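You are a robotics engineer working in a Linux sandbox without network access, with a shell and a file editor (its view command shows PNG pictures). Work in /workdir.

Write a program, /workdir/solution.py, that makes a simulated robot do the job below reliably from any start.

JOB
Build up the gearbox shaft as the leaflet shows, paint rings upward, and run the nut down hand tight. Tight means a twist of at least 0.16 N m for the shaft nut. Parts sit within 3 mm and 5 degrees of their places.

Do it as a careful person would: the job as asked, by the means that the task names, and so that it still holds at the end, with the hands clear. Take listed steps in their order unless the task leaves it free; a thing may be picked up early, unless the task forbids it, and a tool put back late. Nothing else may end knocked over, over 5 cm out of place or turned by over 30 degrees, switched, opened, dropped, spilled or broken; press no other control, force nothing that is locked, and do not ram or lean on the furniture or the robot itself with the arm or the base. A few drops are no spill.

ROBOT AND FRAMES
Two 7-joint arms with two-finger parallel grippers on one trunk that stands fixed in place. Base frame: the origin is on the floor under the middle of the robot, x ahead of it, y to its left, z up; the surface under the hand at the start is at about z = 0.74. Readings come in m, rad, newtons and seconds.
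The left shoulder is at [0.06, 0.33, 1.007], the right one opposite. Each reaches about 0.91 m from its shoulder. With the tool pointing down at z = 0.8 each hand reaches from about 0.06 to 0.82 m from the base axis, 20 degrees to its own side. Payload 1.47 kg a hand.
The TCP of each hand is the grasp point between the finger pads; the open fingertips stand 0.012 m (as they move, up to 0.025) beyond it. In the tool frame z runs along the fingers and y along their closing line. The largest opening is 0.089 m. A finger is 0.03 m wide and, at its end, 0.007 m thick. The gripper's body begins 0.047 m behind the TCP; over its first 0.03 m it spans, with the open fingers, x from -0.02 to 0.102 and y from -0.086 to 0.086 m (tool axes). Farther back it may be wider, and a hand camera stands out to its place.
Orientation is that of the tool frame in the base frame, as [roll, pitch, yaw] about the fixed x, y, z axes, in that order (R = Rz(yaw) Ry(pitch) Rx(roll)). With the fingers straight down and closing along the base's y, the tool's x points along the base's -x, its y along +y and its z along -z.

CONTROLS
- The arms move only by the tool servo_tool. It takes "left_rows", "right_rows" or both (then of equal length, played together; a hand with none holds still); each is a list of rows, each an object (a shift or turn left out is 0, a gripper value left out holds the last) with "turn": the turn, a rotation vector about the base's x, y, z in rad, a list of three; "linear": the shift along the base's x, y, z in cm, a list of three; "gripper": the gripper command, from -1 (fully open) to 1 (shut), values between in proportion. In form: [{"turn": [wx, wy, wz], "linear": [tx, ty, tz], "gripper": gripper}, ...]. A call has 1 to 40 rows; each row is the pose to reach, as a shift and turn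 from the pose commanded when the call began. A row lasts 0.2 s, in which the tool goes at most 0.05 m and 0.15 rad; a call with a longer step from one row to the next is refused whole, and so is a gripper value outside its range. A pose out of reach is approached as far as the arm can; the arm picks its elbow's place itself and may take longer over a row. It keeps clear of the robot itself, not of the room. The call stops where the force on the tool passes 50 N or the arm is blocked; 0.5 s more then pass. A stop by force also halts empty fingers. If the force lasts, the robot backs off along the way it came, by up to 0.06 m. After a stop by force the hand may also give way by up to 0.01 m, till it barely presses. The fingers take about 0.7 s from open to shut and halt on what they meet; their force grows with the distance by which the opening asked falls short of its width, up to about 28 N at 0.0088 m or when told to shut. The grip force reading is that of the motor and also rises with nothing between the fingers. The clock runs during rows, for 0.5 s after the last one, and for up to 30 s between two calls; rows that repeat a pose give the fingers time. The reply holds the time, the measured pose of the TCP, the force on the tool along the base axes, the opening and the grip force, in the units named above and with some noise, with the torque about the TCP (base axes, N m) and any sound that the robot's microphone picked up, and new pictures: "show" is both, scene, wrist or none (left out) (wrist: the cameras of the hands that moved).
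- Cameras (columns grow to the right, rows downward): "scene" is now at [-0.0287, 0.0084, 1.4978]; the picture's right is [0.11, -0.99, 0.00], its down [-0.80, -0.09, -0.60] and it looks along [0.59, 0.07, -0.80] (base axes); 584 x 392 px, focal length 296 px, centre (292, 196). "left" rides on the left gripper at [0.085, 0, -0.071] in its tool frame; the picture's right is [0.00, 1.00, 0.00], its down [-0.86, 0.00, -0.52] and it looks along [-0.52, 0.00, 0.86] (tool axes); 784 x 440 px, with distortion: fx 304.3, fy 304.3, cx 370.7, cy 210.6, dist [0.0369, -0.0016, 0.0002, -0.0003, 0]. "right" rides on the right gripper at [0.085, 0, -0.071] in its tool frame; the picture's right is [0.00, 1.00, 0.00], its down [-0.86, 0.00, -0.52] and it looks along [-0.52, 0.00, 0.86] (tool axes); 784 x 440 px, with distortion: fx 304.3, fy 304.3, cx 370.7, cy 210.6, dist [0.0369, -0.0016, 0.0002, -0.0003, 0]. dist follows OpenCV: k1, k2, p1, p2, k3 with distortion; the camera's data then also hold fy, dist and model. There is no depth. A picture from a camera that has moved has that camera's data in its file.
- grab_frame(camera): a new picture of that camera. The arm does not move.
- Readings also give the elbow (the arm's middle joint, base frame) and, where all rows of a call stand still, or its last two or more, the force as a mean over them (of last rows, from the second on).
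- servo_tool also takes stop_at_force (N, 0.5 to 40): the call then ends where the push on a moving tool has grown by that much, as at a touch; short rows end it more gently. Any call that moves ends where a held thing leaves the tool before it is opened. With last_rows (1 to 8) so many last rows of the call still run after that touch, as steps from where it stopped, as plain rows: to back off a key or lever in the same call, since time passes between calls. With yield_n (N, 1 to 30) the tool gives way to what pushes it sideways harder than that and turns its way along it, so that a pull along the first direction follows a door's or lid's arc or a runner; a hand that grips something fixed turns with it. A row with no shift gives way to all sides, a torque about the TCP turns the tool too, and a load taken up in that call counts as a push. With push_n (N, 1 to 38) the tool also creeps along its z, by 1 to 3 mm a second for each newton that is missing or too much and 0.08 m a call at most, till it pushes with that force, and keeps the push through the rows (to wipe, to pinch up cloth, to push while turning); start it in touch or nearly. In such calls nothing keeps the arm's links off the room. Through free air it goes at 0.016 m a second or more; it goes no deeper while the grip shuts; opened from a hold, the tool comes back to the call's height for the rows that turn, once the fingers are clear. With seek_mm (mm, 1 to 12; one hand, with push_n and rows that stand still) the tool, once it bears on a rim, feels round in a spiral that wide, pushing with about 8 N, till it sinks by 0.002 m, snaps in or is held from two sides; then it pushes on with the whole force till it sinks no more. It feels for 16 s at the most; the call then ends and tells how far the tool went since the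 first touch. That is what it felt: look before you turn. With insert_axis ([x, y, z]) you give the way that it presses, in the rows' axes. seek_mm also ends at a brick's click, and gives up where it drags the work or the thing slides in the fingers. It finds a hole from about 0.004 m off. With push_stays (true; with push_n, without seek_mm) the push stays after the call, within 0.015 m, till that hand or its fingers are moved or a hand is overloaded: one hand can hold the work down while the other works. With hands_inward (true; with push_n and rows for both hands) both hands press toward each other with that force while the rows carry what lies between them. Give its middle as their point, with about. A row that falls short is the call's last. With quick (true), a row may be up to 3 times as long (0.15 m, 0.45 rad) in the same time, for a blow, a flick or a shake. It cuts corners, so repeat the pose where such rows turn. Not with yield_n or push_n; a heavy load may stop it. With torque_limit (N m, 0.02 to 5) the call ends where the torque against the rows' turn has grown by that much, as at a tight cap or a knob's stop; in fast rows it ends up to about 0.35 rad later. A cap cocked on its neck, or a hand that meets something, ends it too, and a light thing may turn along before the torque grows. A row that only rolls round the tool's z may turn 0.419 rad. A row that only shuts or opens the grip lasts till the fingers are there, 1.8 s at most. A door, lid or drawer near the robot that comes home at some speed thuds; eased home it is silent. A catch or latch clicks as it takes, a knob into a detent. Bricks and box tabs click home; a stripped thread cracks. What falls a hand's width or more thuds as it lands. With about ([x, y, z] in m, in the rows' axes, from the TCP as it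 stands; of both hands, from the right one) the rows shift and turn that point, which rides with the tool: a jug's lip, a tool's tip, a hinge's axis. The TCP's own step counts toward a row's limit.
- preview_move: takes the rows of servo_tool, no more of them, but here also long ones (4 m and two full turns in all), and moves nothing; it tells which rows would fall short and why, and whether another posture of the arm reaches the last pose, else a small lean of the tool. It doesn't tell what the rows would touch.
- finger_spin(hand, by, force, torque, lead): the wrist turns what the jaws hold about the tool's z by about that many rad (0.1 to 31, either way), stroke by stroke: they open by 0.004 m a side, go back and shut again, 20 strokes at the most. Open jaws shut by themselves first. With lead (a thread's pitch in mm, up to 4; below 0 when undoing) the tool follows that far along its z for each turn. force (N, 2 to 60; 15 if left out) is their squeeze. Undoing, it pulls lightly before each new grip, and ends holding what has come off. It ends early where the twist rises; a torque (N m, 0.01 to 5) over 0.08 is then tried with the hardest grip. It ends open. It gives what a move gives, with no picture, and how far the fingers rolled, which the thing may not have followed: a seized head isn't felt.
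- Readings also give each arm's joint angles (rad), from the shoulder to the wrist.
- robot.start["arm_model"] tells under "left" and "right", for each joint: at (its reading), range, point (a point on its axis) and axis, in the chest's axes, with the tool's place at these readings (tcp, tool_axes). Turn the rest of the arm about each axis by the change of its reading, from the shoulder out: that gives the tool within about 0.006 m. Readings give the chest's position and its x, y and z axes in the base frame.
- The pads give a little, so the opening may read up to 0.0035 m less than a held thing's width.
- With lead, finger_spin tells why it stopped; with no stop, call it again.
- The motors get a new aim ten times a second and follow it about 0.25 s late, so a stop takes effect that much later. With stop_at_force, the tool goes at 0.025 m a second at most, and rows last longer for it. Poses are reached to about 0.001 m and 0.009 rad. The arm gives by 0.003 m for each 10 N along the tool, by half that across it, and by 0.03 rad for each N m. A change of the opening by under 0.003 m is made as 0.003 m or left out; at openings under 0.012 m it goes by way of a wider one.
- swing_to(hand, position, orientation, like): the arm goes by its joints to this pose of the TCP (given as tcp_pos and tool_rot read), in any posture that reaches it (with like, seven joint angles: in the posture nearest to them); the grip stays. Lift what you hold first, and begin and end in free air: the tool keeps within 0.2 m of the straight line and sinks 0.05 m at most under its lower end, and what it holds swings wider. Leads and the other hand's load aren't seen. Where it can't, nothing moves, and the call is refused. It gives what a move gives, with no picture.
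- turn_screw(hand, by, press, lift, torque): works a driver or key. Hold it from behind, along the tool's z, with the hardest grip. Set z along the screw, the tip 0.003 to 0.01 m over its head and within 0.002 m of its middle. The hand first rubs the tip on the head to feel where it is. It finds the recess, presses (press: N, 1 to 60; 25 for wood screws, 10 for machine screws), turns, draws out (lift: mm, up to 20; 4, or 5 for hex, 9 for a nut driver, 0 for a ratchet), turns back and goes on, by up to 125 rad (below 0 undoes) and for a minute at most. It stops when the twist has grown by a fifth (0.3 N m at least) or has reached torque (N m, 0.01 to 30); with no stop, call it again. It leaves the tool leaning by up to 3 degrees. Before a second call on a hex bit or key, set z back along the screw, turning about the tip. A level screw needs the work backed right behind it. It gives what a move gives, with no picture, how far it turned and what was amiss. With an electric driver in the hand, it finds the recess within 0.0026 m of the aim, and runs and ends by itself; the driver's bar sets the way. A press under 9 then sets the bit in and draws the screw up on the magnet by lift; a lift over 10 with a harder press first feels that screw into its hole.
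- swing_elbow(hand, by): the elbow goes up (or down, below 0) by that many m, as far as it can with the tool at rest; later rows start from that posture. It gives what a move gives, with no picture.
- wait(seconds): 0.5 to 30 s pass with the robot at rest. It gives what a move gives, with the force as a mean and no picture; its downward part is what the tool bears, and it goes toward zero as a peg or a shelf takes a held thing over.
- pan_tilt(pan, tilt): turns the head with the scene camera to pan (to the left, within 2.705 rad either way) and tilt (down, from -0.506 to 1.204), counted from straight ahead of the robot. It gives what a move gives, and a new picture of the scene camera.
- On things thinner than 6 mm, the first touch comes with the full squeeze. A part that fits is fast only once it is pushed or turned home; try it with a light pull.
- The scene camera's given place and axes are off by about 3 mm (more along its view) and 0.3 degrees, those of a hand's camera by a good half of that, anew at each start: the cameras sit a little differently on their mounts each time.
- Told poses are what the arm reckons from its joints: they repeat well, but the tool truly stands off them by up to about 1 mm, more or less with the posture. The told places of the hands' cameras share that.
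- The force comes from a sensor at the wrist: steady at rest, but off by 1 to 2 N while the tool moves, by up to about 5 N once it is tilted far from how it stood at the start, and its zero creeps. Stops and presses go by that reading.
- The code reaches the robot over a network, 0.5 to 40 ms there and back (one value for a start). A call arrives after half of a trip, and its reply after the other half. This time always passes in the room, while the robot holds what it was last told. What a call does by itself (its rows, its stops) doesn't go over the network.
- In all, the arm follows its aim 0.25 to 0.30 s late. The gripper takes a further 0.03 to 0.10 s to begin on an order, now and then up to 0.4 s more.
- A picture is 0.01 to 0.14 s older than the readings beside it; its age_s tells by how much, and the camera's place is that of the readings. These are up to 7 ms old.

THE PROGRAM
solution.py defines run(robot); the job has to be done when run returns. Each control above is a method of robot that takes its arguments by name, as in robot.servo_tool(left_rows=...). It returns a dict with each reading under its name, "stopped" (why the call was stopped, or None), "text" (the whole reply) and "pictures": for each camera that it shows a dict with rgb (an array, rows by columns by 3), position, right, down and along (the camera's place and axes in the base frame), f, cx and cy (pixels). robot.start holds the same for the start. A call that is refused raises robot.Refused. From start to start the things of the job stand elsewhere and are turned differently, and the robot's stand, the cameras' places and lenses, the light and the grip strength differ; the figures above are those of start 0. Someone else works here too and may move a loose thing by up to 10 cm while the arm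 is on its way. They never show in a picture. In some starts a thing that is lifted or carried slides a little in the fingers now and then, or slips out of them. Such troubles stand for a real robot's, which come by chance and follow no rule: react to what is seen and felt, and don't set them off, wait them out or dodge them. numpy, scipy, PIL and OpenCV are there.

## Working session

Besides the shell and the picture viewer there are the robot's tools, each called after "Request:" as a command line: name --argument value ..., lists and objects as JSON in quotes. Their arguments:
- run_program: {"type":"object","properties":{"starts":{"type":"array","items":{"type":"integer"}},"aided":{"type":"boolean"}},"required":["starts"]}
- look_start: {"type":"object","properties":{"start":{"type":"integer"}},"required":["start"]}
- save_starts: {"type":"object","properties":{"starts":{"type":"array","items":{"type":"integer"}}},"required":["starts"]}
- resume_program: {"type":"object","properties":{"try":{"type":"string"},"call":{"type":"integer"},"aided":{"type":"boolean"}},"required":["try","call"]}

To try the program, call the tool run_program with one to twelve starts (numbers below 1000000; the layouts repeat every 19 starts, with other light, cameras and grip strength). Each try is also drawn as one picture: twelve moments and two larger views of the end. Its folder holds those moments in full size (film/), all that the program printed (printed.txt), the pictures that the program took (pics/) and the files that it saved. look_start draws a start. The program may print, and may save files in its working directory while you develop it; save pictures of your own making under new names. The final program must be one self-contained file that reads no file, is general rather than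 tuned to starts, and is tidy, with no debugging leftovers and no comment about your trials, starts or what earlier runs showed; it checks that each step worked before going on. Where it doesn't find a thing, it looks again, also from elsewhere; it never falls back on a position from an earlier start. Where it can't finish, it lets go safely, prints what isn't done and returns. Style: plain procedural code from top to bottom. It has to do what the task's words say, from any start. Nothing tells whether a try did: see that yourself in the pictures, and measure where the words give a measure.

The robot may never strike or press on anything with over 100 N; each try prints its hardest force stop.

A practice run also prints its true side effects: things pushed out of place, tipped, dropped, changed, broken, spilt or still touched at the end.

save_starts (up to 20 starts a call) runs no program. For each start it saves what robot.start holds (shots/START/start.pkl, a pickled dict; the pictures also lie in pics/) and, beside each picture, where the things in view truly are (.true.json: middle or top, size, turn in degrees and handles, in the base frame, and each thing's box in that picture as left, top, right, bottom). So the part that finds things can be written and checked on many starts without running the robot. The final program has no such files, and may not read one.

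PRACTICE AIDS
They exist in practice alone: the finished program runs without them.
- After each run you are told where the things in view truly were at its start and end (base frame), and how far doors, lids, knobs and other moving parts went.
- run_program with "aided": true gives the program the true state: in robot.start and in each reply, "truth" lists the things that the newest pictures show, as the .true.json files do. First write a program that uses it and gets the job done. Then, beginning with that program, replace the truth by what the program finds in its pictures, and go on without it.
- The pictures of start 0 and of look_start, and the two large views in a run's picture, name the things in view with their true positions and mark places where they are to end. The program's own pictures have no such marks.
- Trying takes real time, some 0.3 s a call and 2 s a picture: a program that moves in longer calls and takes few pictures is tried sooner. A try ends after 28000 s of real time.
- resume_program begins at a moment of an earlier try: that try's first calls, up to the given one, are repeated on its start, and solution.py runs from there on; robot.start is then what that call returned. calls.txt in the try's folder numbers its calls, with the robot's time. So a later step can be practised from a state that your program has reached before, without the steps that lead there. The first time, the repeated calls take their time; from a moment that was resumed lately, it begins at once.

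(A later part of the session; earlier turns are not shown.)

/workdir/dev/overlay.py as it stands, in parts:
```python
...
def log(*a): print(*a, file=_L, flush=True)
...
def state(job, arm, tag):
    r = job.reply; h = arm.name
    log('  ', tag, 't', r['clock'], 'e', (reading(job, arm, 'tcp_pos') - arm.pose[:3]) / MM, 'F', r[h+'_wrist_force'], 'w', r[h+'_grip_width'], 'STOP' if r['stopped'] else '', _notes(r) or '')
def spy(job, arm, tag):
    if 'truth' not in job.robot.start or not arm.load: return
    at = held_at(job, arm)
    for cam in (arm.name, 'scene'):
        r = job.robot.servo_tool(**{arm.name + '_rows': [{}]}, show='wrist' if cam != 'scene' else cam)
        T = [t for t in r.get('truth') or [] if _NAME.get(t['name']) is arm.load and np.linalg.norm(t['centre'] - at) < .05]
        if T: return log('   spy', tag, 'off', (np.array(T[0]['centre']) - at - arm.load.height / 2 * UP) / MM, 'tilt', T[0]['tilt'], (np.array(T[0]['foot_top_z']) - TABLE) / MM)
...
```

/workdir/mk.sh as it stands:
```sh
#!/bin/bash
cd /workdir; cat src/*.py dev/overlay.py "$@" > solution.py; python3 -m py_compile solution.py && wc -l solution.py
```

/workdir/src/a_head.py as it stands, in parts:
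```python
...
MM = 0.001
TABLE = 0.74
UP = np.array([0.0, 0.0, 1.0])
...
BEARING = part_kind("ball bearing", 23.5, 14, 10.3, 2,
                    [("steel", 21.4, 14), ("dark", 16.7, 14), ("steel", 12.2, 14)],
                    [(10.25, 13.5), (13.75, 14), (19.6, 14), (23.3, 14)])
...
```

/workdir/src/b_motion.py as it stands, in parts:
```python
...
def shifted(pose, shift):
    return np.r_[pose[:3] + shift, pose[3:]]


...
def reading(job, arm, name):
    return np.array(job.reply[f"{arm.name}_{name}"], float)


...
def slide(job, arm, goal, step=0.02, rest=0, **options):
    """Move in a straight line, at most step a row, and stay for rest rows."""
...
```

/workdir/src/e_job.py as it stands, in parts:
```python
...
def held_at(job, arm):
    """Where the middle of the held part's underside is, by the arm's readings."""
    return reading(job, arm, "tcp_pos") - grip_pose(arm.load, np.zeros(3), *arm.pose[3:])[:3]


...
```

Request:
run_program --starts '[1]' --aided true

```text
start 1: the program crashed; ended at 1152 s after 682 calls; force stops 0; side effects: none; picture: runs/010_start1/film.png
truly, at the start (base frame, m): thrust washer middle [0.544, 0.202, 0.754], turned -76.0 degrees; needle bearing middle [0.746, -0.11, 0.754], turned 91.0 degrees; red-ringed gear middle [0.578, 0.303, 0.754], turned -12.0 degrees; brass synchro ring middle [0.494, -0.321, 0.744], turned -88.0 degrees; synchro hub middle [0.44, 0.371, 0.746], turned 141.0 degrees; shift sleeve middle [0.613, -0.197, 0.752], turned -70.0 degrees; brass synchro ring middle [0.688, 0.23, 0.744], turned -137.0 degrees; needle bearing middle [0.533, 0.414, 0.754], turned -18.0 degrees; yellow-ringed gear middle [0.602, -0.313, 0.754], turned -80.0 degrees; thrust washer middle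 [0.473, -0.11, 0.754], turned -58.0 degrees; green-ringed gear middle [0.725, 0.053, 0.749], turned 105.0 degrees; spacer tube middle [0.447, -0.394, 0.748], turned -65.0 degrees; blue-ringed gear middle [0.609, -0.098, 0.749], turned -39.0 degrees; ball bearing middle [0.724, 0.354, 0.747], turned 95.0 degrees; white-ringed gear middle [0.6, 0.449, 0.749], turned -92.0 degrees; dark lock washer middle [0.409, -0.205, 0.754], turned -77.0 degrees
truly, at the end (base frame, m): red-ringed gear middle [0.585, 0.05, 0.804], turned -51.0 degrees; shift sleeve middle [0.585, 0.05, 0.822], turned -33.0 degrees; yellow-ringed gear middle [0.585, 0.05, 0.844], turned -33.0 degrees; green-ringed gear middle [0.585, 0.051, 0.871], turned -154.0 degrees; blue-ringed gear middle [0.585, 0.05, 0.906], turned -2.0 degrees; ball bearing middle [0.585, 0.051, 0.949], turned 57.0 degrees; white-ringed gear middle [0.483, 0.529, 0.75], turned -70.0 degrees; dark lock washer middle [0.409, -0.205, 0.754], turned -77.0 degrees; shaft nut middle [0.458, 0.268, 0.747], turned 57.0 degrees; washer rest middle [0.544, 0.203, 0.748], turned -76.0 degrees; leaflet middle [0.912, 0.035, 0.873], turned -96.0 degrees; washer rest middle [0.473, -0.111, 0.748], turned -58.0 degrees
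the fingers missed the spacer tube
the spacer tube is not where it was
the white gear does not go over the shaft's tip
the white gear is not fitted
Traceback (most recent call last):
  File "solution.py", line 939, in run
    park(job, arm)
    ~~~~^^^^^^^^^^
  File "solution.py", line 353, in park
    if np.linalg.norm(goal[:3] - arm.pose[:3]) > 0.01 and not go_round(job, arm, goal):
                                                              ~~~~~~~~^^^^^^^^^^^^^^^^
  File "solution.py", line 344, in go_round
    check_hold(job, arm)
    ~~~~~~~~~~^^^^^^^^^^
  File "solution.py", line 797, in check_hold
    raise Trouble(f"the {kind.name} slipped out of the fingers")
<run_path>.Trouble: the white gear slipped out of the fingers
```

```bash
cd /workdir && sed 's/array//;s/, dtype=float32//' runs/010_start1/log.txt | cut -c1-200
```

```text
shaft [586.22  50.96 740.  ] mounts [-0.89  2.1  -0.8  -1.01 -0.36  0.9 ] [-0.12  1.65 -1.48  2.66 -2.75  1.17] things 16 t 69.2
survey err [-0.59  0.1 ] [0.82 0.48] 15 15
STEP thrust washer 46.0 t 69.2
hover thrust washer left [ 0.5  -0.26  0.78  0.61  0.75] [-1.3 -0.5  0. ] 1.0293444 (([1., 1., 1.]), 1.0, 1.04)
   gripped t 88.2 e [ 0.11 -0.16  0.17] F [-0.2, 0.3, 0.0] w 0.0475  
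   spy over off [ 0.35 -0.05  0.13] tilt 0 [246. 250.]
   lower 214: 213.9 t 98.8 e [-0.38  0.59 -0.13] F [-0.1, 0.2, -0.5] w 0.0475  
  centre -1.58 play 5.2 4.8
  centre -0.68 play 5.2 4.8
  felt shaft left [-2.18 -0.41]
   lower 126: 125.4 t 121.3 e [-0.11  0.2  -0.63] F [-0.1, 0.3, -0.5] w 0.0475  
  centre -0.16 play 2.15 1.8
  centre -0.0 play 2.1 1.8
   lower 126: 125.5 t 135.1 e [ 0.15  0.1  -0.53] F [0.0, 0.2, -0.7] w 0.0475  
   lower 43: 47.4 t 144.8 e [0.25 0.2  0.  ] F [0.1, 0.4, 0.2] w 0.0475 STOP 
   spy down off [ 0.25 -0.45 -0.37] tilt 0 [47. 51.]
STEP needle bearing 50.0 t 150.7
hover needle bearing left [0.48 0.17 0.78 0.7  0.75] [-0.95 -0.65  0.  ] 1.4917014 (([1.]), 0.94, 1.7)
   gripped t 165.7 e [0.18 0.18 0.22] F [-0.3, 0.1, -0.1] w 0.0312  
   spy over off [0.48 0.44 0.18] tilt 0 [246. 274.]
   lower 214: 213.6 t 176.7 e [-0.11 -0.09 -0.38] F [0.0, 0.3, -0.8] w 0.0312  
  centre -1.26 play 5.15 4.8
  centre -0.97 play 5.2 4.8
  felt shaft left [-1.51 -1.29]
   lower 126: 125.9 t 199.1 e [ 0.04 -0.1  -0.08] F [-0.1, 0.5, -0.6] w 0.0312  
  centre 0.04 play 2.1 1.8
  centre 0.04 play 1.95 1.8
   lower 126: 125.6 t 212.9 e [ 0.1  -0.05 -0.38] F [0.0, 0.1, -0.8] w 0.0312  
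   lower 47: 50.2 t 221.6 e [-0.4  -0.55  0.  ] F [0.1, 0.1, 0.5] w 0.0312 STOP 
   spy down off [ 0.38  0.54 -0.22] tilt 0 [50. 78.]
STEP red gear 50.0 t 227.4
hover red gear left [ 0.52 -0.06  0.76  0.75  0.75] [-0.8  -0.65  0.  ] 0.597905 (([0.68]), 0.99, 1.28)
   gripped t 242.0 e [-0.53 -0.2  -0.2 ] F [0.0, 0.1, 0.0] w 0.0821  
   spy over off [-0.3   0.48  0.2 ] tilt 0 [246. 274.]
   lower 214: 213.9 t 253.0 e [-0.52 -0.43 -0.1 ] F [0.1, 0.3, -6.0] w 0.0821  
  centre -1.78 play 8.75 8.3
  centre -0.8 play 8.7 8.3
  felt shaft left [-2.22 -0.73]
   lower 82: 81.6 t 279.4 e [-0.36 -0.21 -0.4 ] F [0.0, 0.4, -5.9] w 0.0821  
   lower 47: 49.8 t 283.8 e [-0.36 -0.41  0.  ] F [-0.1, 0.1, -3.5] w 0.0821 STOP 
   spy down off [0.9  0.28 0.2 ] tilt 0 [50. 78.]
STEP synchro ring 70.0 t 289.5
hover synchro ring right [ 0.43 -0.03  0.77  0.55  0.75] [-0.15  0.65  0.  ] 1.2974926 (([1., 1.]), 1.0, 1.3)
   gripped t 309.2 e [-0.13 -0.16  0.24] F [-0.2, -0.7, 0.5] w 0.0536  
   spy over off [ 0.21 -0.64  0.36] tilt 0 [246. 254.]
   lower 214: 214.1 t 321.4 e [ 0.07 -0.01  0.14] F [0.6, -1.1, -0.3] w 0.0536  
  centre -1.88 play 15.08 14.3
  centre -0.38 play 14.98 14.3
  felt shaft right [-1.73 -0.51]
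   lower 82: 82.4 t 351.7 e [ 0.19 -0.2   0.44] F [0.1, -1.0, -0.2] w 0.0536  
   lower 67: 70.4 t 354.2 e [0.19 0.1  0.  ] F [0.1, -0.9, 0.8] w 0.0536 STOP 
   spy down off [ 0.41 -0.44 -0.44] tilt 0 [70. 78.]
STEP synchro hub 78.0 t 360.0
hover synchro hub left [0.38 0.1  0.77 0.77 0.75] [-0.65 -0.15  0.  ] 1.1545628 (([1., 1., 1.]), 1.0, 1.16)
   gripped t 378.6 e [-0.14 -0.11 -0.38] F [-0.2, -0.2, 0.0] w 0.0532  
   spy over off [0.07 0.45 0.48] tilt 0 [246. 258.]
   lower 214: 213.9 t 390.8 e [-0.29  0.09 -0.08] F [0.1, 0.3, -1.4] w 0.0532  
  centre -1.65 play 5.25 4.8
  centre -0.94 play 5.45 4.8
  felt shaft left [-2.19 -0.31]
   lower 126: 125.6 t 413.8 e [ 0.25 -0.35 -0.38] F [0.3, 0.1, -1.6] w 0.0532  
  centre -0.16 play 2.2 1.8
  centre -0.25 play 2.3 1.8
   lower 126: 125.4 t 428.2 e [ 0.2  -0.1  -0.58] F [0.1, 0.1, -1.8] w 0.0532  
   lower 75: 77.7 t 434.2 e [-0.3  0.5  0. ] F [-0.1, 0.1, -0.1] w 0.0532 STOP 
   spy down off [ 0.87 -0.25  0.28] tilt 0 [78. 90.]
STEP shift sleeve 70.0 t 440.2
hover shift sleeve right [ 0.57 -0.24  0.77  0.76  0.75] [ 0.5 -0.3  0. ] 1.1757674 (([1.]), 1.0, 1.19)
   gripped t 460.1 e [-0.24  0.45 -0.02] F [-0.4, -0.3, 0.1] w 0.0627  
   spy over off [ 2.14 -0.28  0.82] tilt 0 [246. 270.]
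   lower 214: 213.1 t 471.4 e [ 0.04 -0.38 -0.92] F [0.1, -0.5, -0.8] w 0.0627  
  centre -2.77 play 20.0 19.1
  centre -0.39 play 19.88 19.1
  felt shaft right [-3.06 -0.18]
   lower 94: 94.1 t 504.3 e [ 0.04 -0.05  0.08] F [0.0, -0.6, -0.8] w 0.0627  
   lower 67: 69.7 t 507.9 e [0.04 0.25 0.  ] F [0.2, -0.4, 0.8] w 0.0627 STOP 
   spy down off [ 1.44 -0.48  0.32] tilt 0 [70. 94.]
STEP synchro ring 90.0 t 513.7
hover synchro ring left [ 0.63 -0.16  0.77  0.86  0.75] [-0.95 -0.65  0.  ] 1.3983898 (([1., 1.]), 1.0, 1.41)
   gripped t 534.4 e [0.26 0.03 0.24] F [0.1, 0.1, -0.1] w 0.0536  
   spy over off [ 0.88  0.16 -0.04] tilt 0 [245. 254.]
   lower 214: 213.9 t 545.5 e [-0.1  -0.12 -0.06] F [0.4, 0.2, -0.5] w 0.0536  
  centre -1.96 play 14.95 14.3
  centre -1.14 play 15.06 14.3
  felt shaft left [-2.1  -0.82]
   lower 98: 97.6 t 575.3 e [-0.06  0.15 -0.36] F [0.3, 0.0, -0.3] w 0.0536  
   lower 87: 92.5 t 577.1 e [-0.26 -0.75  0.  ] F [0.1, 0.2, 0.5] w 0.0536 STOP 
   spy down off [  0.98   1.96 -22.54] tilt 0 [70. 78.]
STEP needle bearing 90.0 t 582.9
hover needle bearing right [ 0.72 -0.31  0.78  0.84  0.75] [-0.65  1.45  0.  ] 1.4917014 (([1.]), 0.97, 1.6)
   gripped t 615.7 e [0.3  0.06 0.12] F [-0.2, -0.8, 0.5] w 0.0315  
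   spy over off [-1.07 -0.26 -0.62] tilt 0 [246. 274.]
   lower 214: 213.4 t 626.7 e [ 0.25 -0.2  -0.58] F [-0.3, -0.7, -0.3] w 0.0315  
  centre -0.06 play 5.18 4.8
  centre -0.23 play 5.1 4.8
  felt shaft right [-0.05 -0.2 ]
   lower 126: 126.3 t 649.6 e [-0.22 -0.27  0.32] F [-0.4, -1.0, -0.2] w 0.0315  
  centre 0.07 play 1.91 1.8
  centre -0.08 play 1.95 1.8
   lower 126: 126.3 t 663.4 e [-0.    0.11  0.32] F [-0.3, -0.9, -0.2] w 0.0315  
   lower 87: 90.3 t 668.3 e [ 0.3  -0.09  0.  ] F [-0.2, -1.1, 1.2] w 0.0315 STOP 
   spy down off [-1.57 -0.56 -0.32] tilt 0 [ 90. 118.]
STEP yellow gear 90.0 t 674.0
hover yellow gear right [ 0.54 -0.03  0.77  0.73  0.75] [1.45 0.   0.  ] 0.36646107 (([0.59]), 1.0, 1.04)
   gripped t 686.9 e [ 0.18 -0.19 -0.25] F [-0.1, -0.3, 0.4] w 0.0711  
   spy over off [-0.88 -0.75  0.25] tilt 0 [246. 274.]
   lower 214: 213.7 t 698.9 e [-0.04 -0.11 -0.35] F [-0.6, -1.0, -3.3] w 0.0711  
  centre 0.17 play 8.62 8.3
  centre -0.3 play 8.81 8.3
  felt shaft right [ 0.36 -0.41]
   lower 122: 121.7 t 723.6 e [-0.15  0.27 -0.35] F [-0.5, -1.0, -3.2] w 0.0711  
   lower 87: 90.0 t 728.0 e [-0.05  0.27  0.  ] F [0.0, -0.8, -1.0] w 0.0711 STOP 
   spy down off [-1.38 -0.95  0.05] tilt 0 [ 90. 118.]
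STEP thrust washer 118.0 t 733.8
hover thrust washer right [ 0.46 -0.5   0.78  0.67  0.75] [-0.35  0.15  0.  ] 0.98425555 (([1.  , 0.99, 0.97]), 1.0, 1.05)
   gripped t 753.7 e [ 0.2  -0.38  0.07] F [-0.6, -1.0, 0.7] w 0.0467  
   spy over off [ 0.19 -0.22  0.13] tilt 0 [245. 250.]
   lower 214: 214.3 t 764.5 e [-0.01 -0.04  0.27] F [-0.2, -1.1, 0.3] w 0.0467  
  centre -1.37 play 5.28 4.8
  centre -0.55 play 5.18 4.8
  felt shaft right [-1.81 -0.54]
   lower 126: 125.6 t 786.8 e [-0.12  0.38 -0.43] F [-0.3, -0.8, -0.4] w 0.0467  
  centre -0.17 play 2.02 1.8
  centre 0.17 play 1.93 1.8
   lower 126: 126.1 t 800.4 e [ 0.17 -0.46  0.07] F [-0.2, -1.1, 0.1] w 0.0467  
   lower 115: 118.1 t 802.5 e [ 0.37 -0.06  0.  ] F [-0.4, -1.0, 0.9] w 0.0467 STOP 
   spy down off [-0.11 -0.32 -0.07] tilt 0 [118. 122.]
STEP green gear 122.0 t 808.4
hover green gear left [ 0.72 -0.39  0.77  4.93  0.75] [0.5  1.75 0.  ] 0.49414513 (([0.72]), 1.0, 0.95)
   gripped t 847.5 e [-0.01  0.1  -0.62] F [0.5, -0.2, 0.1] w 0.0635  
   spy over off [0.42 0.17 0.62] tilt 0 [246. 265.]
   lower 214: 213.2 t 875.6 e [-0.14 -0.03 -0.82] F [0.4, -0.5, -3.0] w 0.0635  
  centre -1.35 play 3.4 3.3
  centre -0.91 play 3.7 3.3
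  felt shaft left [-1.84 -0.53]
   lower 180: 179.6 t 892.8 e [-0.41  0.09 -0.42] F [0.3, -0.2, -2.8] w 0.0635  
  centre -0.01 play 1.6 1.3
  centre 0.09 play 1.5 1.3
   lower 180: 179.6 t 906.1 e [ 0.1  -0.3  -0.42] F [0.4, -0.1, -3.0] w 0.0635  
   lower 119: 121.7 t 913.3 e [0.  0.1 0. ] F [0.4, -0.3, -1.7] w 0.0635 STOP 
   spy down off [ 1.12 -0.23  0.82] tilt 0 [122. 141.]
STEP spacer tube 141.0 t 919.1
hover spacer tube right [0.39 0.16 0.77 0.72 0.75] [-0.5  0.8  0. ] 1.4724842 (([1.]), 1.0, 1.48)
   gripped t 936.6 e [ 0.09 -0.57  0.08] F [-0.9, -0.4, 0.2] w 0.0  
PRINT the fingers missed the spacer tube
PRINT the spacer tube is not where it was
hover spacer tube right [0.46 0.16 0.77 0.71 0.75] [0.15 0.   0.  ] 1.3895721 (([1.]), 1.0, 1.4)
   gripped t 953.0 e [ 0.64 -0.48  0.18] F [-1.0, -0.6, 0.8] w 0.03  
   spy over off [-0.41  0.04  0.02] tilt 0 [246. 262.]
   lower 214: 213.4 t 965.8 e [ 0.09 -0.5  -0.62] F [-0.4, -1.3, 0.3] w 0.03  
  centre -0.93 play 3.72 3.3
  centre -0.25 play 3.63 3.3
  felt shaft right [-0.71 -0.8 ]
   lower 180: 180.0 t 982.9 e [-0.01 -0.03 -0.02] F [-0.3, -1.0, 0.1] w 0.03  
  centre 0.05 play 1.45 1.3
  centre -0.08 play 1.51 1.3
   lower 180: 179.8 t 996.0 e [-0.17 -0.56 -0.22] F [-0.1, -1.2, 0.2] w 0.03  
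   lower 138: 141.0 t 1001.0 e [ 0.43 -0.06  0.  ] F [-0.1, -1.2, 1.3] w 0.03 STOP 
   spy down off [-0.81 -0.46  0.02] tilt 0 [141. 157.]
STEP blue gear 157.0 t 1006.8
hover blue gear right [ 0.59 -0.4   0.77  0.93  0.75] [-1.1   0.65  0.  ] 0.66791236 (([0.72]), 1.0, 1.29)
   gripped t 1020.5 e [-0.22 -0.27  0.07] F [-0.6, -0.3, 0.8] w 0.0566  
   spy over off [ 0.19 -0.08 -0.67] tilt 0 [246. 265.]
   lower 214: 213.3 t 1031.1 e [-0.22  0.22 -0.73] F [0.1, -1.1, -1.4] w 0.0566  
  centre -0.98 play 3.85 3.3
  centre -0.34 play 3.78 3.3
  felt shaft right [-0.82 -0.18]
   lower 180: 179.6 t 1048.5 e [-0.19 -0.12 -0.43] F [-0.3, -0.9, -1.8] w 0.0566  
  centre 0.12 play 1.58 1.3
  centre 0.07 play 1.7 1.3
   lower 180: 180.3 t 1061.6 e [-0.1  -0.1   0.27] F [-0.4, -0.7, -1.7] w 0.0566  
   lower 154: 156.8 t 1065.0 e [-0.2 -0.3  0. ] F [-0.3, -1.1, 0.5] w 0.0566 STOP 
   spy down off [-0.21 -0.28 -0.27] tilt 0 [157. 176.]
STEP ball bearing 176.0 t 1070.8
hover ball bearing left [0.66 0.03 0.77 0.67 0.75] [-0.8  -0.15  0.  ] 1.4917014 (([1., 1., 1.]), 1.0, 1.63)
   gripped t 1091.0 e [-0.28 -0.43 -0.03] F [0.0, -0.8, 0.4] w 0.0467  
   spy over off [ 0.76 -0.25  0.83] tilt 0 [246. 260.]
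   lower 214: 213.9 t 1102.8 e [ 0.31 -0.41 -0.13] F [0.5, -0.3, -1.2] w 0.0467  
  centre -1.95 play 2.75 2.3
  centre -0.79 play 2.7 2.3
  felt shaft left [-1.69 -0.61]
   lower 213: 213.1 t 1117.5 e [0.25 0.3  0.07] F [0.5, -0.3, -1.4] w 0.0467  
   lower 173: 205.1 t 1119.5 e [0.45 0.1  0.  ] F [0.7, -0.4, 0.2] w 0.0467 STOP 
   spy down off [ 1.26 -0.25 -0.07] tilt 1 [205. 220.]
NOT SEATED 29.070973755783772
STEP white gear 190.0 t 1125.2
hover white gear left [0.55 0.21 0.77 0.66 0.75] [-1.3 -0.3  0. ] 0.8783421 (([0.81, 1.  ]), 1.0, 1.35)
   gripped t 1138.7 e [0.24 0.29 0.32] F [-0.1, -0.4, 0.2] w 0.0524  
   spy over off [-0.63  0.55 -0.32] tilt 0 [245. 265.]
   lower 214: 219.4 t 1150.8 e [ 0.01 -0.31  0.  ] F [0.5, -0.6, -0.6] w 0.0524 STOP 
PRINT the white gear does not go over the shaft's tip
PRINT the white gear is not fitted
```

View /workdir/runs/010_start1/film.png

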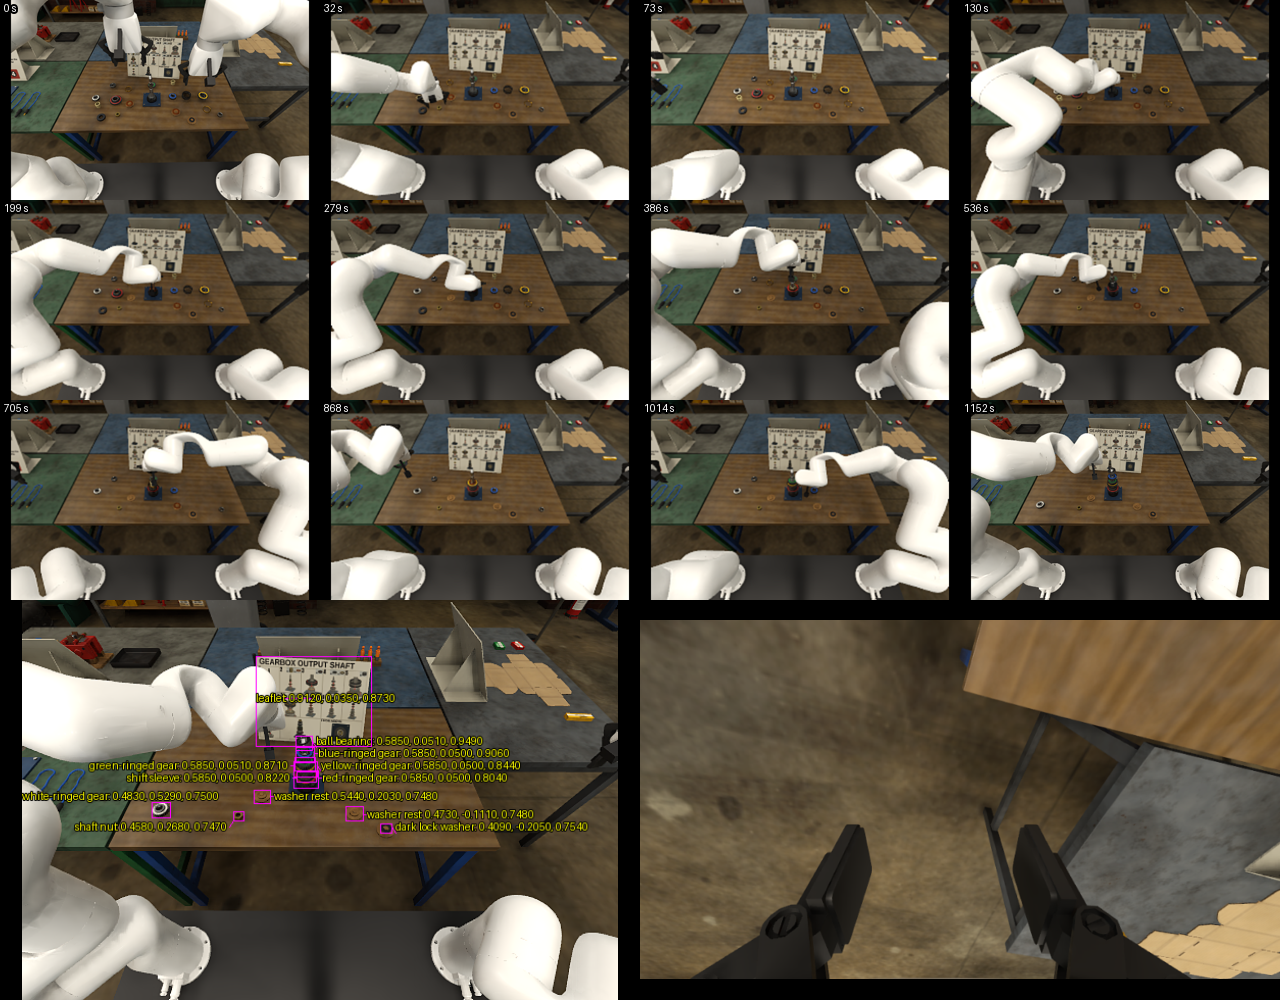

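```bash
cd /workdir && grep -n "" runs/010_start1/calls.txt | sed -n '1,4p;625,665p' | cut -c1-170; ls runs/010_start1/pics | wc -l
```

```text
1:1 3.8 s servo_tool
2:2 7.3 s servo_tool
3:3 8.3 s pan_tilt
4:4 8.4 s preview_move
625:625 1061.6 s servo_tool
626:626 1065.0 s servo_tool
627:627 1065.8 s servo_tool
628:628 1066.5 s servo_tool
629:629 1068.1 s servo_tool
630:630 1069.2 s servo_tool
631:631 1070.8 s servo_tool
632:632 1070.8 s preview_move
633:633 1076.5 s servo_tool
634:634 1076.6 s preview_move
635:635 1081.3 s servo_tool
636:636 1081.3 s grab_frame
637:637 1082.0 s preview_move
638:638 1083.9 s servo_tool
639:639 1083.9 s grab_frame
640:640 1086.0 s servo_tool
641:641 1089.2 s servo_tool
642:642 1091.0 s servo_tool
643:643 1092.5 s servo_tool
644:644 1093.7 s servo_tool
645:645 1093.7 s preview_move
646:646 1098.1 s servo_tool
647:647 1098.8 s servo_tool
648:648 1102.8 s servo_tool
649:649 1104.5 s servo_tool
650:650 1105.2 s servo_tool
651:651 1108.2 s servo_tool
652:652 1109.0 s servo_tool
653:653 1109.7 s servo_tool
654:654 1111.8 s servo_tool
655:655 1112.5 s servo_tool
656:656 1115.3 s servo_tool
657:657 1116.0 s servo_tool
658:658 1116.8 s servo_tool
659:659 1117.5 s servo_tool
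660:660 1119.5 s servo_tool
661:661 1120.2 s servo_tool
662:662 1121.0 s servo_tool
663:663 1122.5 s servo_tool
664:664 1123.7 s servo_tool
665:665 1125.2 s servo_tool
174
```

```bash
cd /workdir && cat > dev/x1.py <<'E'
STEPS = STEPS[-4:]
_T0 = time.time()
_let_go = let_go
def let_go(job, arm):
    if arm.load is BEARING:
        for k in range(16):
            if slide(job, arm, shifted(arm.pose, -.003 * UP), .001, 2, stop_at_force=20): break
            state(job, arm, f"push {(held_at(job, arm)[2] - TABLE) / MM:.1f} T {reading(job, arm, 'torque')}")
            if reading(job, arm, 'wrist_force')[2] > 32: break
        spy(job, arm, 'pushed')
    _let_go(job, arm)
    log('real', round(time.time() - _T0))
E
./mk.sh dev/x1.py
```

```text
989 solution.py
```

Request:
run_program --starts '[0,3,4]' --aided true

```text
start 0: the program ran to its end; ended at 335 s after 229 calls; force stops 0; side effects: none; picture: runs/011_start0/film.png
truly, at the start (base frame, m): thrust washer middle [0.395, 0.165, 0.754], turned -109.0 degrees; needle bearing middle [0.613, 0.185, 0.754], turned 88.0 degrees; red-ringed gear middle [0.446, 0.458, 0.754], turned -111.0 degrees; brass synchro ring middle [0.55, -0.237, 0.744], turned -159.0 degrees; synchro hub middle [0.671, 0.082, 0.746], turned -112.0 degrees; shift sleeve middle [0.648, -0.059, 0.752], turned 21.0 degrees; brass synchro ring middle [0.369, 0.312, 0.744], turned -5.0 degrees; needle bearing middle [0.339, 0.474, 0.754], turned 13.0 degrees; yellow-ringed gear middle [0.748, -0.279, 0.754], turned -67.0 degrees; thrust washer middle [0.356, -0.088, 0.754], turned -84.0 degrees; green-ringed gear middle [0.608, 0.265, 0.749], turned -108.0 degrees; spacer tube middle [0.497, -0.346, 0.748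], turned -123.0 degrees; blue-ringed gear middle [0.54, -0.139, 0.749], turned -92.0 degrees; ball bearing middle [0.5, 0.254, 0.747], turned -162.0 degrees; white-ringed gear middle [0.569, 0.47, 0.749], turned 53.0 degrees; dark lock washer middle [0.37, -0.185, 0.754], turned -95.0 degrees
truly, at the end (base frame, m): thrust washer middle [0.395, 0.165, 0.754], turned -109.0 degrees; needle bearing middle [0.613, 0.185, 0.754], turned 88.0 degrees; red-ringed gear middle [0.446, 0.458, 0.754], turned -111.0 degrees; brass synchro ring middle [0.55, -0.237, 0.744], turned -159.0 degrees; synchro hub middle [0.671, 0.082, 0.746], turned -112.0 degrees; shift sleeve middle [0.648, -0.059, 0.752], turned 21.0 degrees; brass synchro ring middle [0.369, 0.312, 0.744], turned -5.0 degrees; needle bearing middle [0.339, 0.474, 0.754], turned 13.0 degrees; yellow-ringed gear middle [0.748, -0.279, 0.754], turned -67.0 degrees; thrust washer middle [0.356, -0.088, 0.754], turned -84.0 degrees; green-ringed gear middle [0.687, 0.276, 0.749], turned -108.0 degrees; spacer tube middle [0.497, -0.346, 0.748], turned -123.0 degrees; blue-ringed gear middle [0.54, -0.139, 0.749], turned -92.0 degrees; ball bearing middle [0.535, 0.05, 0.949], turned -164.0 degrees; white-ringed gear middle [0.535, 0.05, 0.966], turned -12.0 degrees; dark lock washer middle [0.536, 0.05, 0.977], turned -74.0 degrees
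the white gear slipped out of the fingers
the fingers missed the shaft nut
the fingers missed the shaft nut
the fingers missed the shaft nut
the fingers missed the shaft nut
the fingers missed the shaft nut
the shaft nut is not fitted

start 3: the program ran to its end; ended at 295 s after 213 calls; force stops 0; side effects: none; picture: runs/011_start3/film.png
truly, at the start (base frame, m): thrust washer middle [0.464, 0.147, 0.754], turned -96.0 degrees; needle bearing middle [0.377, -0.095, 0.754], turned 175.0 degrees; red-ringed gear middle [0.742, 0.383, 0.754], turned -30.0 degrees; brass synchro ring middle [0.609, -0.114, 0.744], turned -21.0 degrees; synchro hub middle [0.649, 0.27, 0.746], turned -173.0 degrees; shift sleeve middle [0.717, -0.183, 0.752], turned -36.0 degrees; brass synchro ring middle [0.568, 0.114, 0.744], turned 111.0 degrees; needle bearing middle [0.668, 0.118, 0.754], turned -171.0 degrees; yellow-ringed gear middle [0.685, -0.287, 0.754], turned 8.0 degrees; thrust washer middle [0.45, -0.124, 0.754], turned -73.0 degrees; green-ringed gear middle [0.458, 0.23, 0.749], turned -178.0 degrees; spacer tube middle [0.475, -0.334, 0.748], turned 147.0 degrees; blue-ringed gear middle [0.565, -0.235, 0.749], turned -114.0 degrees; ball bearing middle [0.555, 0.433, 0.747], turned -143.0 degrees; white-ringed gear middle [0.42, -0.018, 0.749], turned -62.0 degrees; dark lock washer middle [0.458, -0.212, 0.754], turned -78.0 degrees
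truly, at the end (base frame, m): thrust washer middle [0.464, 0.147, 0.754], turned -96.0 degrees; needle bearing middle [0.377, -0.095, 0.754], turned 175.0 degrees; red-ringed gear middle [0.742, 0.383, 0.754], turned -30.0 degrees; brass synchro ring middle [0.609, -0.114, 0.744], turned -21.0 degrees; synchro hub middle [0.649, 0.27, 0.746], turned -173.0 degrees; shift sleeve middle [0.717, -0.183, 0.752], turned -36.0 degrees; brass synchro ring middle [0.568, 0.114, 0.744], turned 111.0 degrees; needle bearing middle [0.668, 0.118, 0.754], turned -171.0 degrees; yellow-ringed gear middle [0.685, -0.287, 0.754], turned 8.0 degrees; thrust washer middle [0.45, -0.124, 0.754], turned -73.0 degrees; green-ringed gear middle [0.458, 0.23, 0.749], turned -178.0 degrees; spacer tube middle [0.475, -0.334, 0.748], turned 147.0 degrees; blue-ringed gear middle [0.565, -0.235, 0.749], turned -114.0 degrees; ball bearing middle [0.585, 0.0, 0.946], turned 163.0 degrees; white-ringed gear middle [0.586, 0.001, 0.963], turned -59.0 degrees; dark lock washer middle [0.588, 0.001, 0.974], turned -54.0 degrees
the fingers missed the shaft nut
the fingers missed the shaft nut
the fingers missed the shaft nut
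the fingers missed the shaft nut
the fingers missed the shaft nut
the shaft nut is not fitted

start 4: the program ran to its end; ended at 396 s after 241 calls; force stops 0; side effects: none; picture: runs/011_start4/film.png
truly, at the start (base frame, m): thrust washer middle [0.373, 0.224, 0.754], turned -51.0 degrees; needle bearing middle [0.639, -0.088, 0.754], turned 65.0 degrees; red-ringed gear middle [0.531, 0.194, 0.754], turned -62.0 degrees; brass synchro ring middle [0.404, -0.392, 0.744], turned 51.0 degrees; synchro hub middle [0.611, 0.076, 0.746], turned 52.0 degrees; shift sleeve middle [0.557, -0.274, 0.752], turned 23.0 degrees; brass synchro ring middle [0.305, 0.324, 0.744], turned -72.0 degrees; needle bearing middle [0.702, 0.199, 0.754], turned 93.0 degrees; yellow-ringed gear middle [0.545, -0.143, 0.754], turned -20.0 degrees; thrust washer middle [0.398, -0.12, 0.754], turned -70.0 degrees; green-ringed gear middle [0.73, 0.365, 0.749], turned -150.0 degrees; spacer tube middle [0.312, -0.078, 0.748], turned -61.0 degrees; blue-ringed gear middle [0.337, 0.033, 0.749], turned -5.0 degrees; ball bearing middle [0.502, 0.392, 0.747], turned -36.0 degrees; white-ringed gear middle [0.383, 0.478, 0.749], turned -120.0 degrees; dark lock washer middle [0.435, -0.275, 0.754], turned -67.0 degrees
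truly, at the end (base frame, m): thrust washer middle [0.373, 0.224, 0.754], turned -51.0 degrees; needle bearing middle [0.639, -0.088, 0.754], turned 65.0 degrees; red-ringed gear middle [0.531, 0.194, 0.754], turned -62.0 degrees; brass synchro ring middle [0.404, -0.392, 0.744], turned 51.0 degrees; synchro hub middle [0.611, 0.076, 0.746], turned 52.0 degrees; shift sleeve middle [0.557, -0.274, 0.752], turned 23.0 degrees; brass synchro ring middle [0.305, 0.324, 0.744], turned -72.0 degrees; needle bearing middle [0.702, 0.199, 0.754], turned 93.0 degrees; yellow-ringed gear middle [0.545, -0.143, 0.754], turned -20.0 degrees; thrust washer middle [0.398, -0.12, 0.754], turned -70.0 degrees; green-ringed gear middle [0.73, 0.365, 0.749], turned -150.0 degrees; spacer tube middle [0.312, -0.078, 0.748], turned -61.0 degrees; blue-ringed gear middle [0.337, 0.033, 0.749], turned -5.0 degrees; ball bearing middle [0.485, 0.05, 0.947], turned -85.0 degrees; white-ringed gear middle [0.487, 0.049, 0.964], turned -175.0 degrees; dark lock washer middle [0.485, 0.049, 0.975], turned -25.0 degrees
the white gear has moved
the white gear has moved
the fingers missed the shaft nut
the fingers missed the shaft nut
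the fingers missed the shaft nut
the fingers missed the shaft nut
the fingers missed the shaft nut
the shaft nut is not fitted
```

```bash
cd /workdir; for s in 0 3 4; do echo == $s; sed 's/array//;s/, dtype=float32//' runs/011_start$s/log.txt | grep -v "centre" | cut -c1-420; done
```

```text
== 0
shaft [535.88  48.92 740.  ] mounts [ 0.85  1.06  0.82  3.85  2.36 -1.78] [-0.12  1.42 -1.02 -2.74 -2.31 -2.29] things 17 t 69.1
survey err [-0.3  -0.32] [0.52 0.46] 16 16
STEP ball bearing 176.0 t 69.1
hover ball bearing right [ 0.73 -0.93  0.77  0.75  0.75] [-0.5 -0.3  0. ] 1.2801219 (([0.96, 1.  , 1.  ]), 1.0, 1.39)
   gripped t 100.4 e [ 0.45 -0.09 -0.33] F [-0.2, -0.6, 0.0] w 0.0465  
   spy over off [-0.38  1.37  0.03] tilt 0 [246. 260.]
   lower 214: 213.4 t 111.7 e [ 0.49  0.01 -0.63] F [-0.2, -0.1, -1.4] w 0.0465  
  felt shaft right [-1.71  0.01]
   lower 213: 212.7 t 126.4 e [-0.66 -0.63 -0.33] F [-0.3, -0.3, -1.6] w 0.0465  
   lower 173: 205.0 t 128.4 e [-0.26  0.47  0.  ] F [0.3, 0.1, 0.2] w 0.0465 STOP 
   spy down off [0.12 1.17 0.03] tilt 0 [205. 219.]
NOT SEATED 28.97097375578378
   push 204.9 T [0.02 0.04 0.05] t 131.0 e [-0.26  0.37  2.9 ] F [-0.8, -0.9, 4.8] w 0.0465  
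   spy pushed off [-2.28  1.01 -0.19] tilt 0 [203. 218.]
real 122
STEP white gear 190.0 t 139.2
hover white gear left [0.53 0.26 0.77 0.79 0.75] [-1.15 -0.8   0.  ] 1.109628 (([0.99, 1.  ]), 0.99, 1.12)
   gripped t 158.7 e [-0.08 -0.48 -0.08] F [-0.9, 0.7, 0.5] w 0.0525  
PRINT the white gear slipped out of the fingers
hover white gear left [ 0.54 -0.09  0.77  0.61  0.75] [-1.1  -0.65  0.  ] 0.72561413 (([0.7, 1. ]), 0.98, 1.61)
   gripped t 179.3 e [ 0.05 -0.08 -0.18] F [-1.8, 0.8, 0.2] w 0.0512  
   spy over off [0.17 0.82 1.48] tilt 0 [247. 266.]
   lower 214: 216.1 t 190.9 e [-0.05  0.46  0.  ] F [-1.8, 0.6, -1.6] w 0.0512 STOP 
  felt shaft left [-1.05 -0.24]
   lower 213: 216.0 t 206.1 e [-0.41 -0.69  0.  ] F [-2.0, 0.5, 0.3] w 0.0512 STOP 
   lower 187: 215.9 t 207.4 e [-0.41 -0.49  0.  ] F [-2.3, 0.8, 0.5] w 0.0512 STOP 
   spy down off [0.27 1.22 0.58] tilt 1 [216. 237.]
NOT SEATED 25.919848632091572
real 190
STEP lock washer 209.0 t 213.3
hover lock washer right [ 0.34 -0.45  0.78  0.62  0.75] [-1.1  0.   0. ] 1.3676367 (([0.95, 0.98, 1.  ]), 0.99, 1.69)
   gripped t 231.7 e [ 0.46  0.85 -0.18] F [-0.2, -0.1, 0.1] w 0.0335  
   spy over off [-0.05  0.02  0.48] tilt 0 [246. 250.]
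   lower 235: 236.1 t 240.6 e [0.47 0.26 1.12] F [-0.1, -1.1, 1.9] w 0.0335  
   lower 206: 234.8 t 241.9 e [0.27 0.86 0.  ] F [0.4, -0.2, 0.8] w 0.0335 STOP 
   spy down off [-0.15  0.22  0.18] tilt 2 [235. 240.]
NOT SEATED 25.81588198111848
real 230
STEP shaft nut 213.0 t 248.0
hover shaft nut left [ 0.42 -0.68  0.77  1.37  0.  ] [-0.3   0.15  0.  ] 1.4917014 (([1.]), 1.0, 2.5)
   gripped t 267.6 e [-0.95 -0.08  0.29] F [0.3, 0.3, -0.1] w 0.0312  
PRINT the fingers missed the shaft nut
hover shaft nut left [ 0.42 -0.67  0.77  1.37  0.  ] [-0.5  0.3  0. ] 1.4917014 (([1.]), 1.0, 2.56)
   gripped t 282.6 e [-0.84 -0.    0.39] F [0.2, 0.7, -0.4] w 0.0312  
PRINT the fingers missed the shaft nut
hover shaft nut left [ 0.42 -0.68  0.77  1.37  0.  ] [-0.5  0.5  0. ] 1.4917014 (([1.]), 1.0, 2.51)
   gripped t 297.8 e [-0.64  0.3  -0.11] F [0.4, 0.5, -0.3] w 0.0312  
PRINT the fingers missed the shaft nut
hover shaft nut left [ 0.42 -0.67  0.77  1.37  0.  ] [-0.3  0.3  0. ] 1.4917014 (([1.]), 1.0, 2.52)
   gripped t 312.8 e [-0.9  -0.06  0.59] F [0.4, 0.3, -0.4] w 0.0312  
PRINT the fingers missed the shaft nut
hover shaft nut left [ 0.42 -0.67  0.77  1.37  0.  ] [-0.3  -0.15  0.  ] 1.4917014 (([1.]), 1.0, 2.52)
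   gripped t 327.7 e [-0.32  0.29  0.39] F [0.4, 0.3, -0.1] w 0.0312  
PRINT the fingers missed the shaft nut
PRINT the shaft nut is not fitted
== 3
shaft [586.72  -0.04 740.  ] mounts [ 1.68  1.34 -2.75 -1.36  3.97  1.81] [-0.02 -0.06  1.32 -4.23  1.98 -2.37] things 17 t 75.0
survey err [-0.06 -0.39] [0.8  0.43] 15 16
STEP ball bearing 176.0 t 75.0
hover ball bearing left [0.5  0.2  0.77 0.67 0.75] [-0.3  -0.15  0.  ] 1.4917014 (([1., 1., 1.]), 0.99, 2.12)
   gripped t 94.7 e [-0.16  0.47  0.47] F [0.3, 0.1, -0.8] w 0.0455  
   spy over off [-0.43  0.85 -0.57] tilt 0 [246. 260.]
   lower 214: 213.8 t 107.3 e [-0.09 -0.21 -0.23] F [0.8, -0.4, -0.7] w 0.0455  
  felt shaft left [-1.19  0.19]
   lower 213: 213.3 t 122.0 e [0.25 0.32 0.27] F [0.8, -0.3, -0.8] w 0.0455  
   lower 173: 206.0 t 123.8 e [0.25 0.12 0.  ] F [0.7, -0.6, 0.8] w 0.0455 STOP 
   spy down off [-0.63  0.15 -0.97] tilt 0 [205. 219.]
NOT SEATED 29.970973755783785
   push 203.6 T [0.05 0.15 0.04] t 127.2 e [ 0.05 -0.38  0.6 ] F [0.0, 0.8, 4.6] w 0.0455  
   push 202.2 T [0.07 0.19 0.01] t 128.9 e [ 0.05 -0.48  2.2 ] F [-1.0, 1.7, 7.4] w 0.0455  
   spy pushed off [-2.68  0.78 -0.48] tilt 0 [201. 215.]
real 127
STEP white gear 190.0 t 137.4
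hover white gear right [ 0.47 -0.72  0.77  0.72  0.75] [-1.6 -0.3  0. ] 0.64149517 (([0.65, 0.88]), 1.0, 1.5)
   gripped t 159.2 e [-0.61 -0.26  0.22] F [-0.2, 0.0, 0.5] w 0.0528  
   spy over off [ 0.27 -0.12 -0.52] tilt 0 [246. 265.]
   lower 214: 214.9 t 169.9 e [-0.19  0.36  0.92] F [0.0, 0.1, 1.4] w 0.0528  
  felt shaft right [-0.69  0.26]
   lower 213: 214.9 t 180.8 e [-0.04  0.62  1.92] F [0.2, -0.8, 2.7] w 0.0528  
   lower 187: 213.3 t 182.1 e [-0.34  0.92  0.  ] F [-0.2, -0.1, 0.3] w 0.0528 STOP 
   spy down off [0.27 0.48 0.18] tilt 0 [213. 232.]
NOT SEATED 23.319848632091634
real 182
STEP lock washer 209.0 t 187.9
hover lock washer right [ 0.41 -0.3   0.78  0.64  0.75] [-0.65  0.3   0.  ] 1.2664886 (([1.  , 1.  , 0.92]), 0.98, 1.69)
   gripped t 200.1 e [0.42 0.75 0.12] F [0.1, 0.1, 0.0] w 0.0341  
   spy over off [ 0.18 -0.21 -0.42] tilt 0 [246. 251.]
   lower 235: 235.1 t 208.6 e [0.   0.45 0.12] F [-0.1, 0.0, 0.1] w 0.0341  
   lower 206: 232.3 t 210.2 e [0.7  0.85 0.  ] F [-0.2, -0.2, 0.7] w 0.0341 STOP 
   spy down off [ 0.58  0.19 -0.32] tilt 0 [232. 237.]
NOT SEATED 23.315881981118533
real 219
STEP shaft nut 213.0 t 216.2
hover shaft nut left [ 0.46 -0.63  0.77  0.74  0.  ] [0.3  0.15 0.  ] 1.4917014 (([1.]), 1.0, 2.4)
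   gripped t 235.5 e [-0.11 -0.48  0.39] F [-0.4, 0.2, -0.1] w 0.0312  
PRINT the fingers missed the shaft nut
hover shaft nut left [ 0.46 -0.63  0.77  0.74  0.  ] [0.  0.3 0. ] 1.4917014 (([1.]), 1.0, 2.39)
   gripped t 248.3 e [ 0.27 -0.8   0.19] F [-0.1, 0.3, 0.0] w 0.0312  
PRINT the fingers missed the shaft nut
hover shaft nut left [ 0.46 -0.63  0.77  0.74  0.  ] [0.15 0.15 0.  ] 1.4917014 (([1.]), 1.0, 2.39)
   gripped t 261.2 e [ 0.41 -0.86  0.39] F [-0.2, 0.3, 0.0] w 0.0312  
PRINT the fingers missed the shaft nut
hover shaft nut left [ 0.46 -0.63  0.77  0.74  0.  ] [-0.15  0.    0.  ] 1.4917014 (([1.]), 1.0, 2.43)
   gripped t 274.0 e [ 0.62 -0.3  -0.01] F [-0.2, 0.1, 0.0] w 0.0312  
PRINT the fingers missed the shaft nut
hover shaft nut left [ 0.46 -0.63  0.77  0.74  0.  ] [0.15 0.15 0.  ] 1.4917014 (([1.]), 1.0, 2.38)
   gripped t 287.2 e [ 0.28 -0.21  0.49] F [0.0, 0.4, 0.1] w 0.0312  
PRINT the fingers missed the shaft nut
PRINT the shaft nut is not fitted
== 4
shaft [485.65  49.13 740.  ] mounts [-0.74  1.77 -1.59 -2.38 -2.34 -1.4 ] [-2.74 -0.27  2.54 -2.91 -1.79 -0.41] things 16 t 61.6
survey err [-0.19  0.17] [0.66 0.49] 15 15
STEP ball bearing 176.0 t 61.6
hover ball bearing left [0.44 0.13 0.77 0.74 0.75] [0.  0.3 0. ] 1.4917014 (([1., 1., 1.]), 1.0, 1.83)
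   gripped t 79.6 e [ 0.18 -0.04 -0.13] F [-0.5, 0.1, 0.2] w 0.0468  
   spy over off [-0.52 -0.15 -0.67] tilt 0 [245. 259.]
   lower 214: 213.9 t 91.3 e [ 0.38 -0.18 -0.13] F [0.2, 0.0, -1.4] w 0.0463  
  felt shaft left [-0.42  1.02]
   lower 213: 212.2 t 106.0 e [ 0.12 -0.1  -0.83] F [-0.1, -0.4, -1.3] w 0.0463  
   lower 173: 203.2 t 108.0 e [-0.08 -0.5   0.  ] F [1.1, -0.7, 0.4] w 0.0463 STOP 
   spy down off [-0.12  0.15 -0.17] tilt 0 [203. 217.]
NOT SEATED 27.17097375578376
   push 203.2 T [0.04 0.03 0.  ] t 110.5 e [-0.08 -0.4   3.  ] F [-0.3, 0.1, 3.9] w 0.0463  
   spy pushed off [-2.5   0.2   0.22] tilt 0 [201. 216.]
real 111
STEP white gear 190.0 t 118.5
hover white gear left [0.35 0.43 0.77 0.45 0.75] [-0.5  -0.15  0.  ] 0.18693326 (([0.4, 1. ]), 1.0, 1.16)
PRINT the white gear has moved
hover white gear left [0.35 0.43 0.77 0.44 0.75] [-0.3  -0.65  0.  ] 0.042039763 (([0.19, 1.  ]), 1.0, 1.21)
PRINT the white gear has moved
hover white gear left [0.35 0.43 0.77 0.45 0.75] [-0.8  -0.15  0.  ] 0.2601946 (([0.45, 1.  ]), 1.0, 1.27)
   gripped t 141.7 e [ 0.66  0.05 -0.28] F [0.0, 0.0, 0.2] w 0.0521  
   spy over off [-0.22 -0.4   0.58] tilt 0 [246. 265.]
   lower 214: 215.5 t 154.4 e [0.47 0.57 1.52] F [0.5, 0.5, 1.5] w 0.0521  
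  felt shaft left [0.77 1.27]
   lower 213: 214.4 t 166.7 e [1.03 0.17 1.42] F [-0.6, 0.0, 2.3] w 0.0516  
   lower 187: 214.2 t 167.8 e [0.93 0.27 0.  ] F [-0.5, 0.1, 0.5] w 0.0516 STOP 
   spy down off [-0.32 -0.7   0.28] tilt 1 [214. 234.]
NOT SEATED 24.219848632091537
real 175
STEP lock washer 209.0 t 173.5
hover lock washer right [ 0.38 -0.15  0.78  0.68  0.75] [0.   0.15 0.  ] 0.84076774 (([1.  , 1.  , 0.75]), 0.96, 1.57)
   gripped t 192.3 e [-0.05 -0.16 -0.58] F [-0.1, -0.5, 0.4] w 0.0336  
   spy over off [-0.7   0.04  0.08] tilt 0 [246. 251.]
   lower 235: 234.6 t 201.2 e [ 0.05 -0.17 -0.38] F [-0.4, 0.4, 0.7] w 0.0336  
   lower 206: 232.8 t 202.6 e [ 0.35 -0.07  0.  ] F [-0.4, -0.1, 0.4] w 0.0336 STOP 
   spy down off [ 0.   -0.06  1.18] tilt 0 [233. 238.]
NOT SEATED 23.81588198111848
real 217
STEP shaft nut 213.0 t 208.7
hover shaft nut left [ 0.68 -1.21  0.77  1.23  0.  ] [-0.3  0.8  0. ] 1.4917014 (([1.]), 1.0, 1.82)
   gripped t 234.5 e [0.87 0.21 0.49] F [-0.2, -0.1, 0.6] w 0.0312  
PRINT the fingers missed the shaft nut
hover shaft nut left [ 0.68 -1.21  0.77  1.23  0.  ] [-0.3  0.5  0. ] 1.4917014 (([1.]), 1.0, 1.88)
   gripped t 272.5 e [ 1.22 -0.53  0.09] F [-0.3, -0.1, 0.5] w 0.0312  
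PRINT the fingers missed the shaft nut
hover shaft nut left [ 0.68 -1.21  0.77  1.23  0.  ] [-0.3  0.5  0. ] 1.4917014 (([1.]), 1.0, 1.83)
   gripped t 309.2 e [ 0.82 -0.84  0.39] F [-0.4, 0.3, 0.7] w 0.0312  
PRINT the fingers missed the shaft nut
hover shaft nut left [ 0.68 -1.21  0.77  1.23  0.  ] [-0.65  0.8   0.  ] 1.4917014 (([1.]), 1.0, 1.83)
   gripped t 346.2 e [ 0.75  0.07 -0.01] F [-0.2, -0.1, 0.6] w 0.0312  
PRINT the fingers missed the shaft nut
hover shaft nut left [ 0.68 -1.21  0.77  1.23  0.  ] [-0.15  0.65  0.  ] 1.4917014 (([1.]), 1.0, 1.83)
   gripped t 383.4 e [ 1.35 -0.43  0.39] F [-0.6, 0.1, 0.7] w 0.0312  
PRINT the fingers missed the shaft nut
PRINT the shaft nut is not fitted
```

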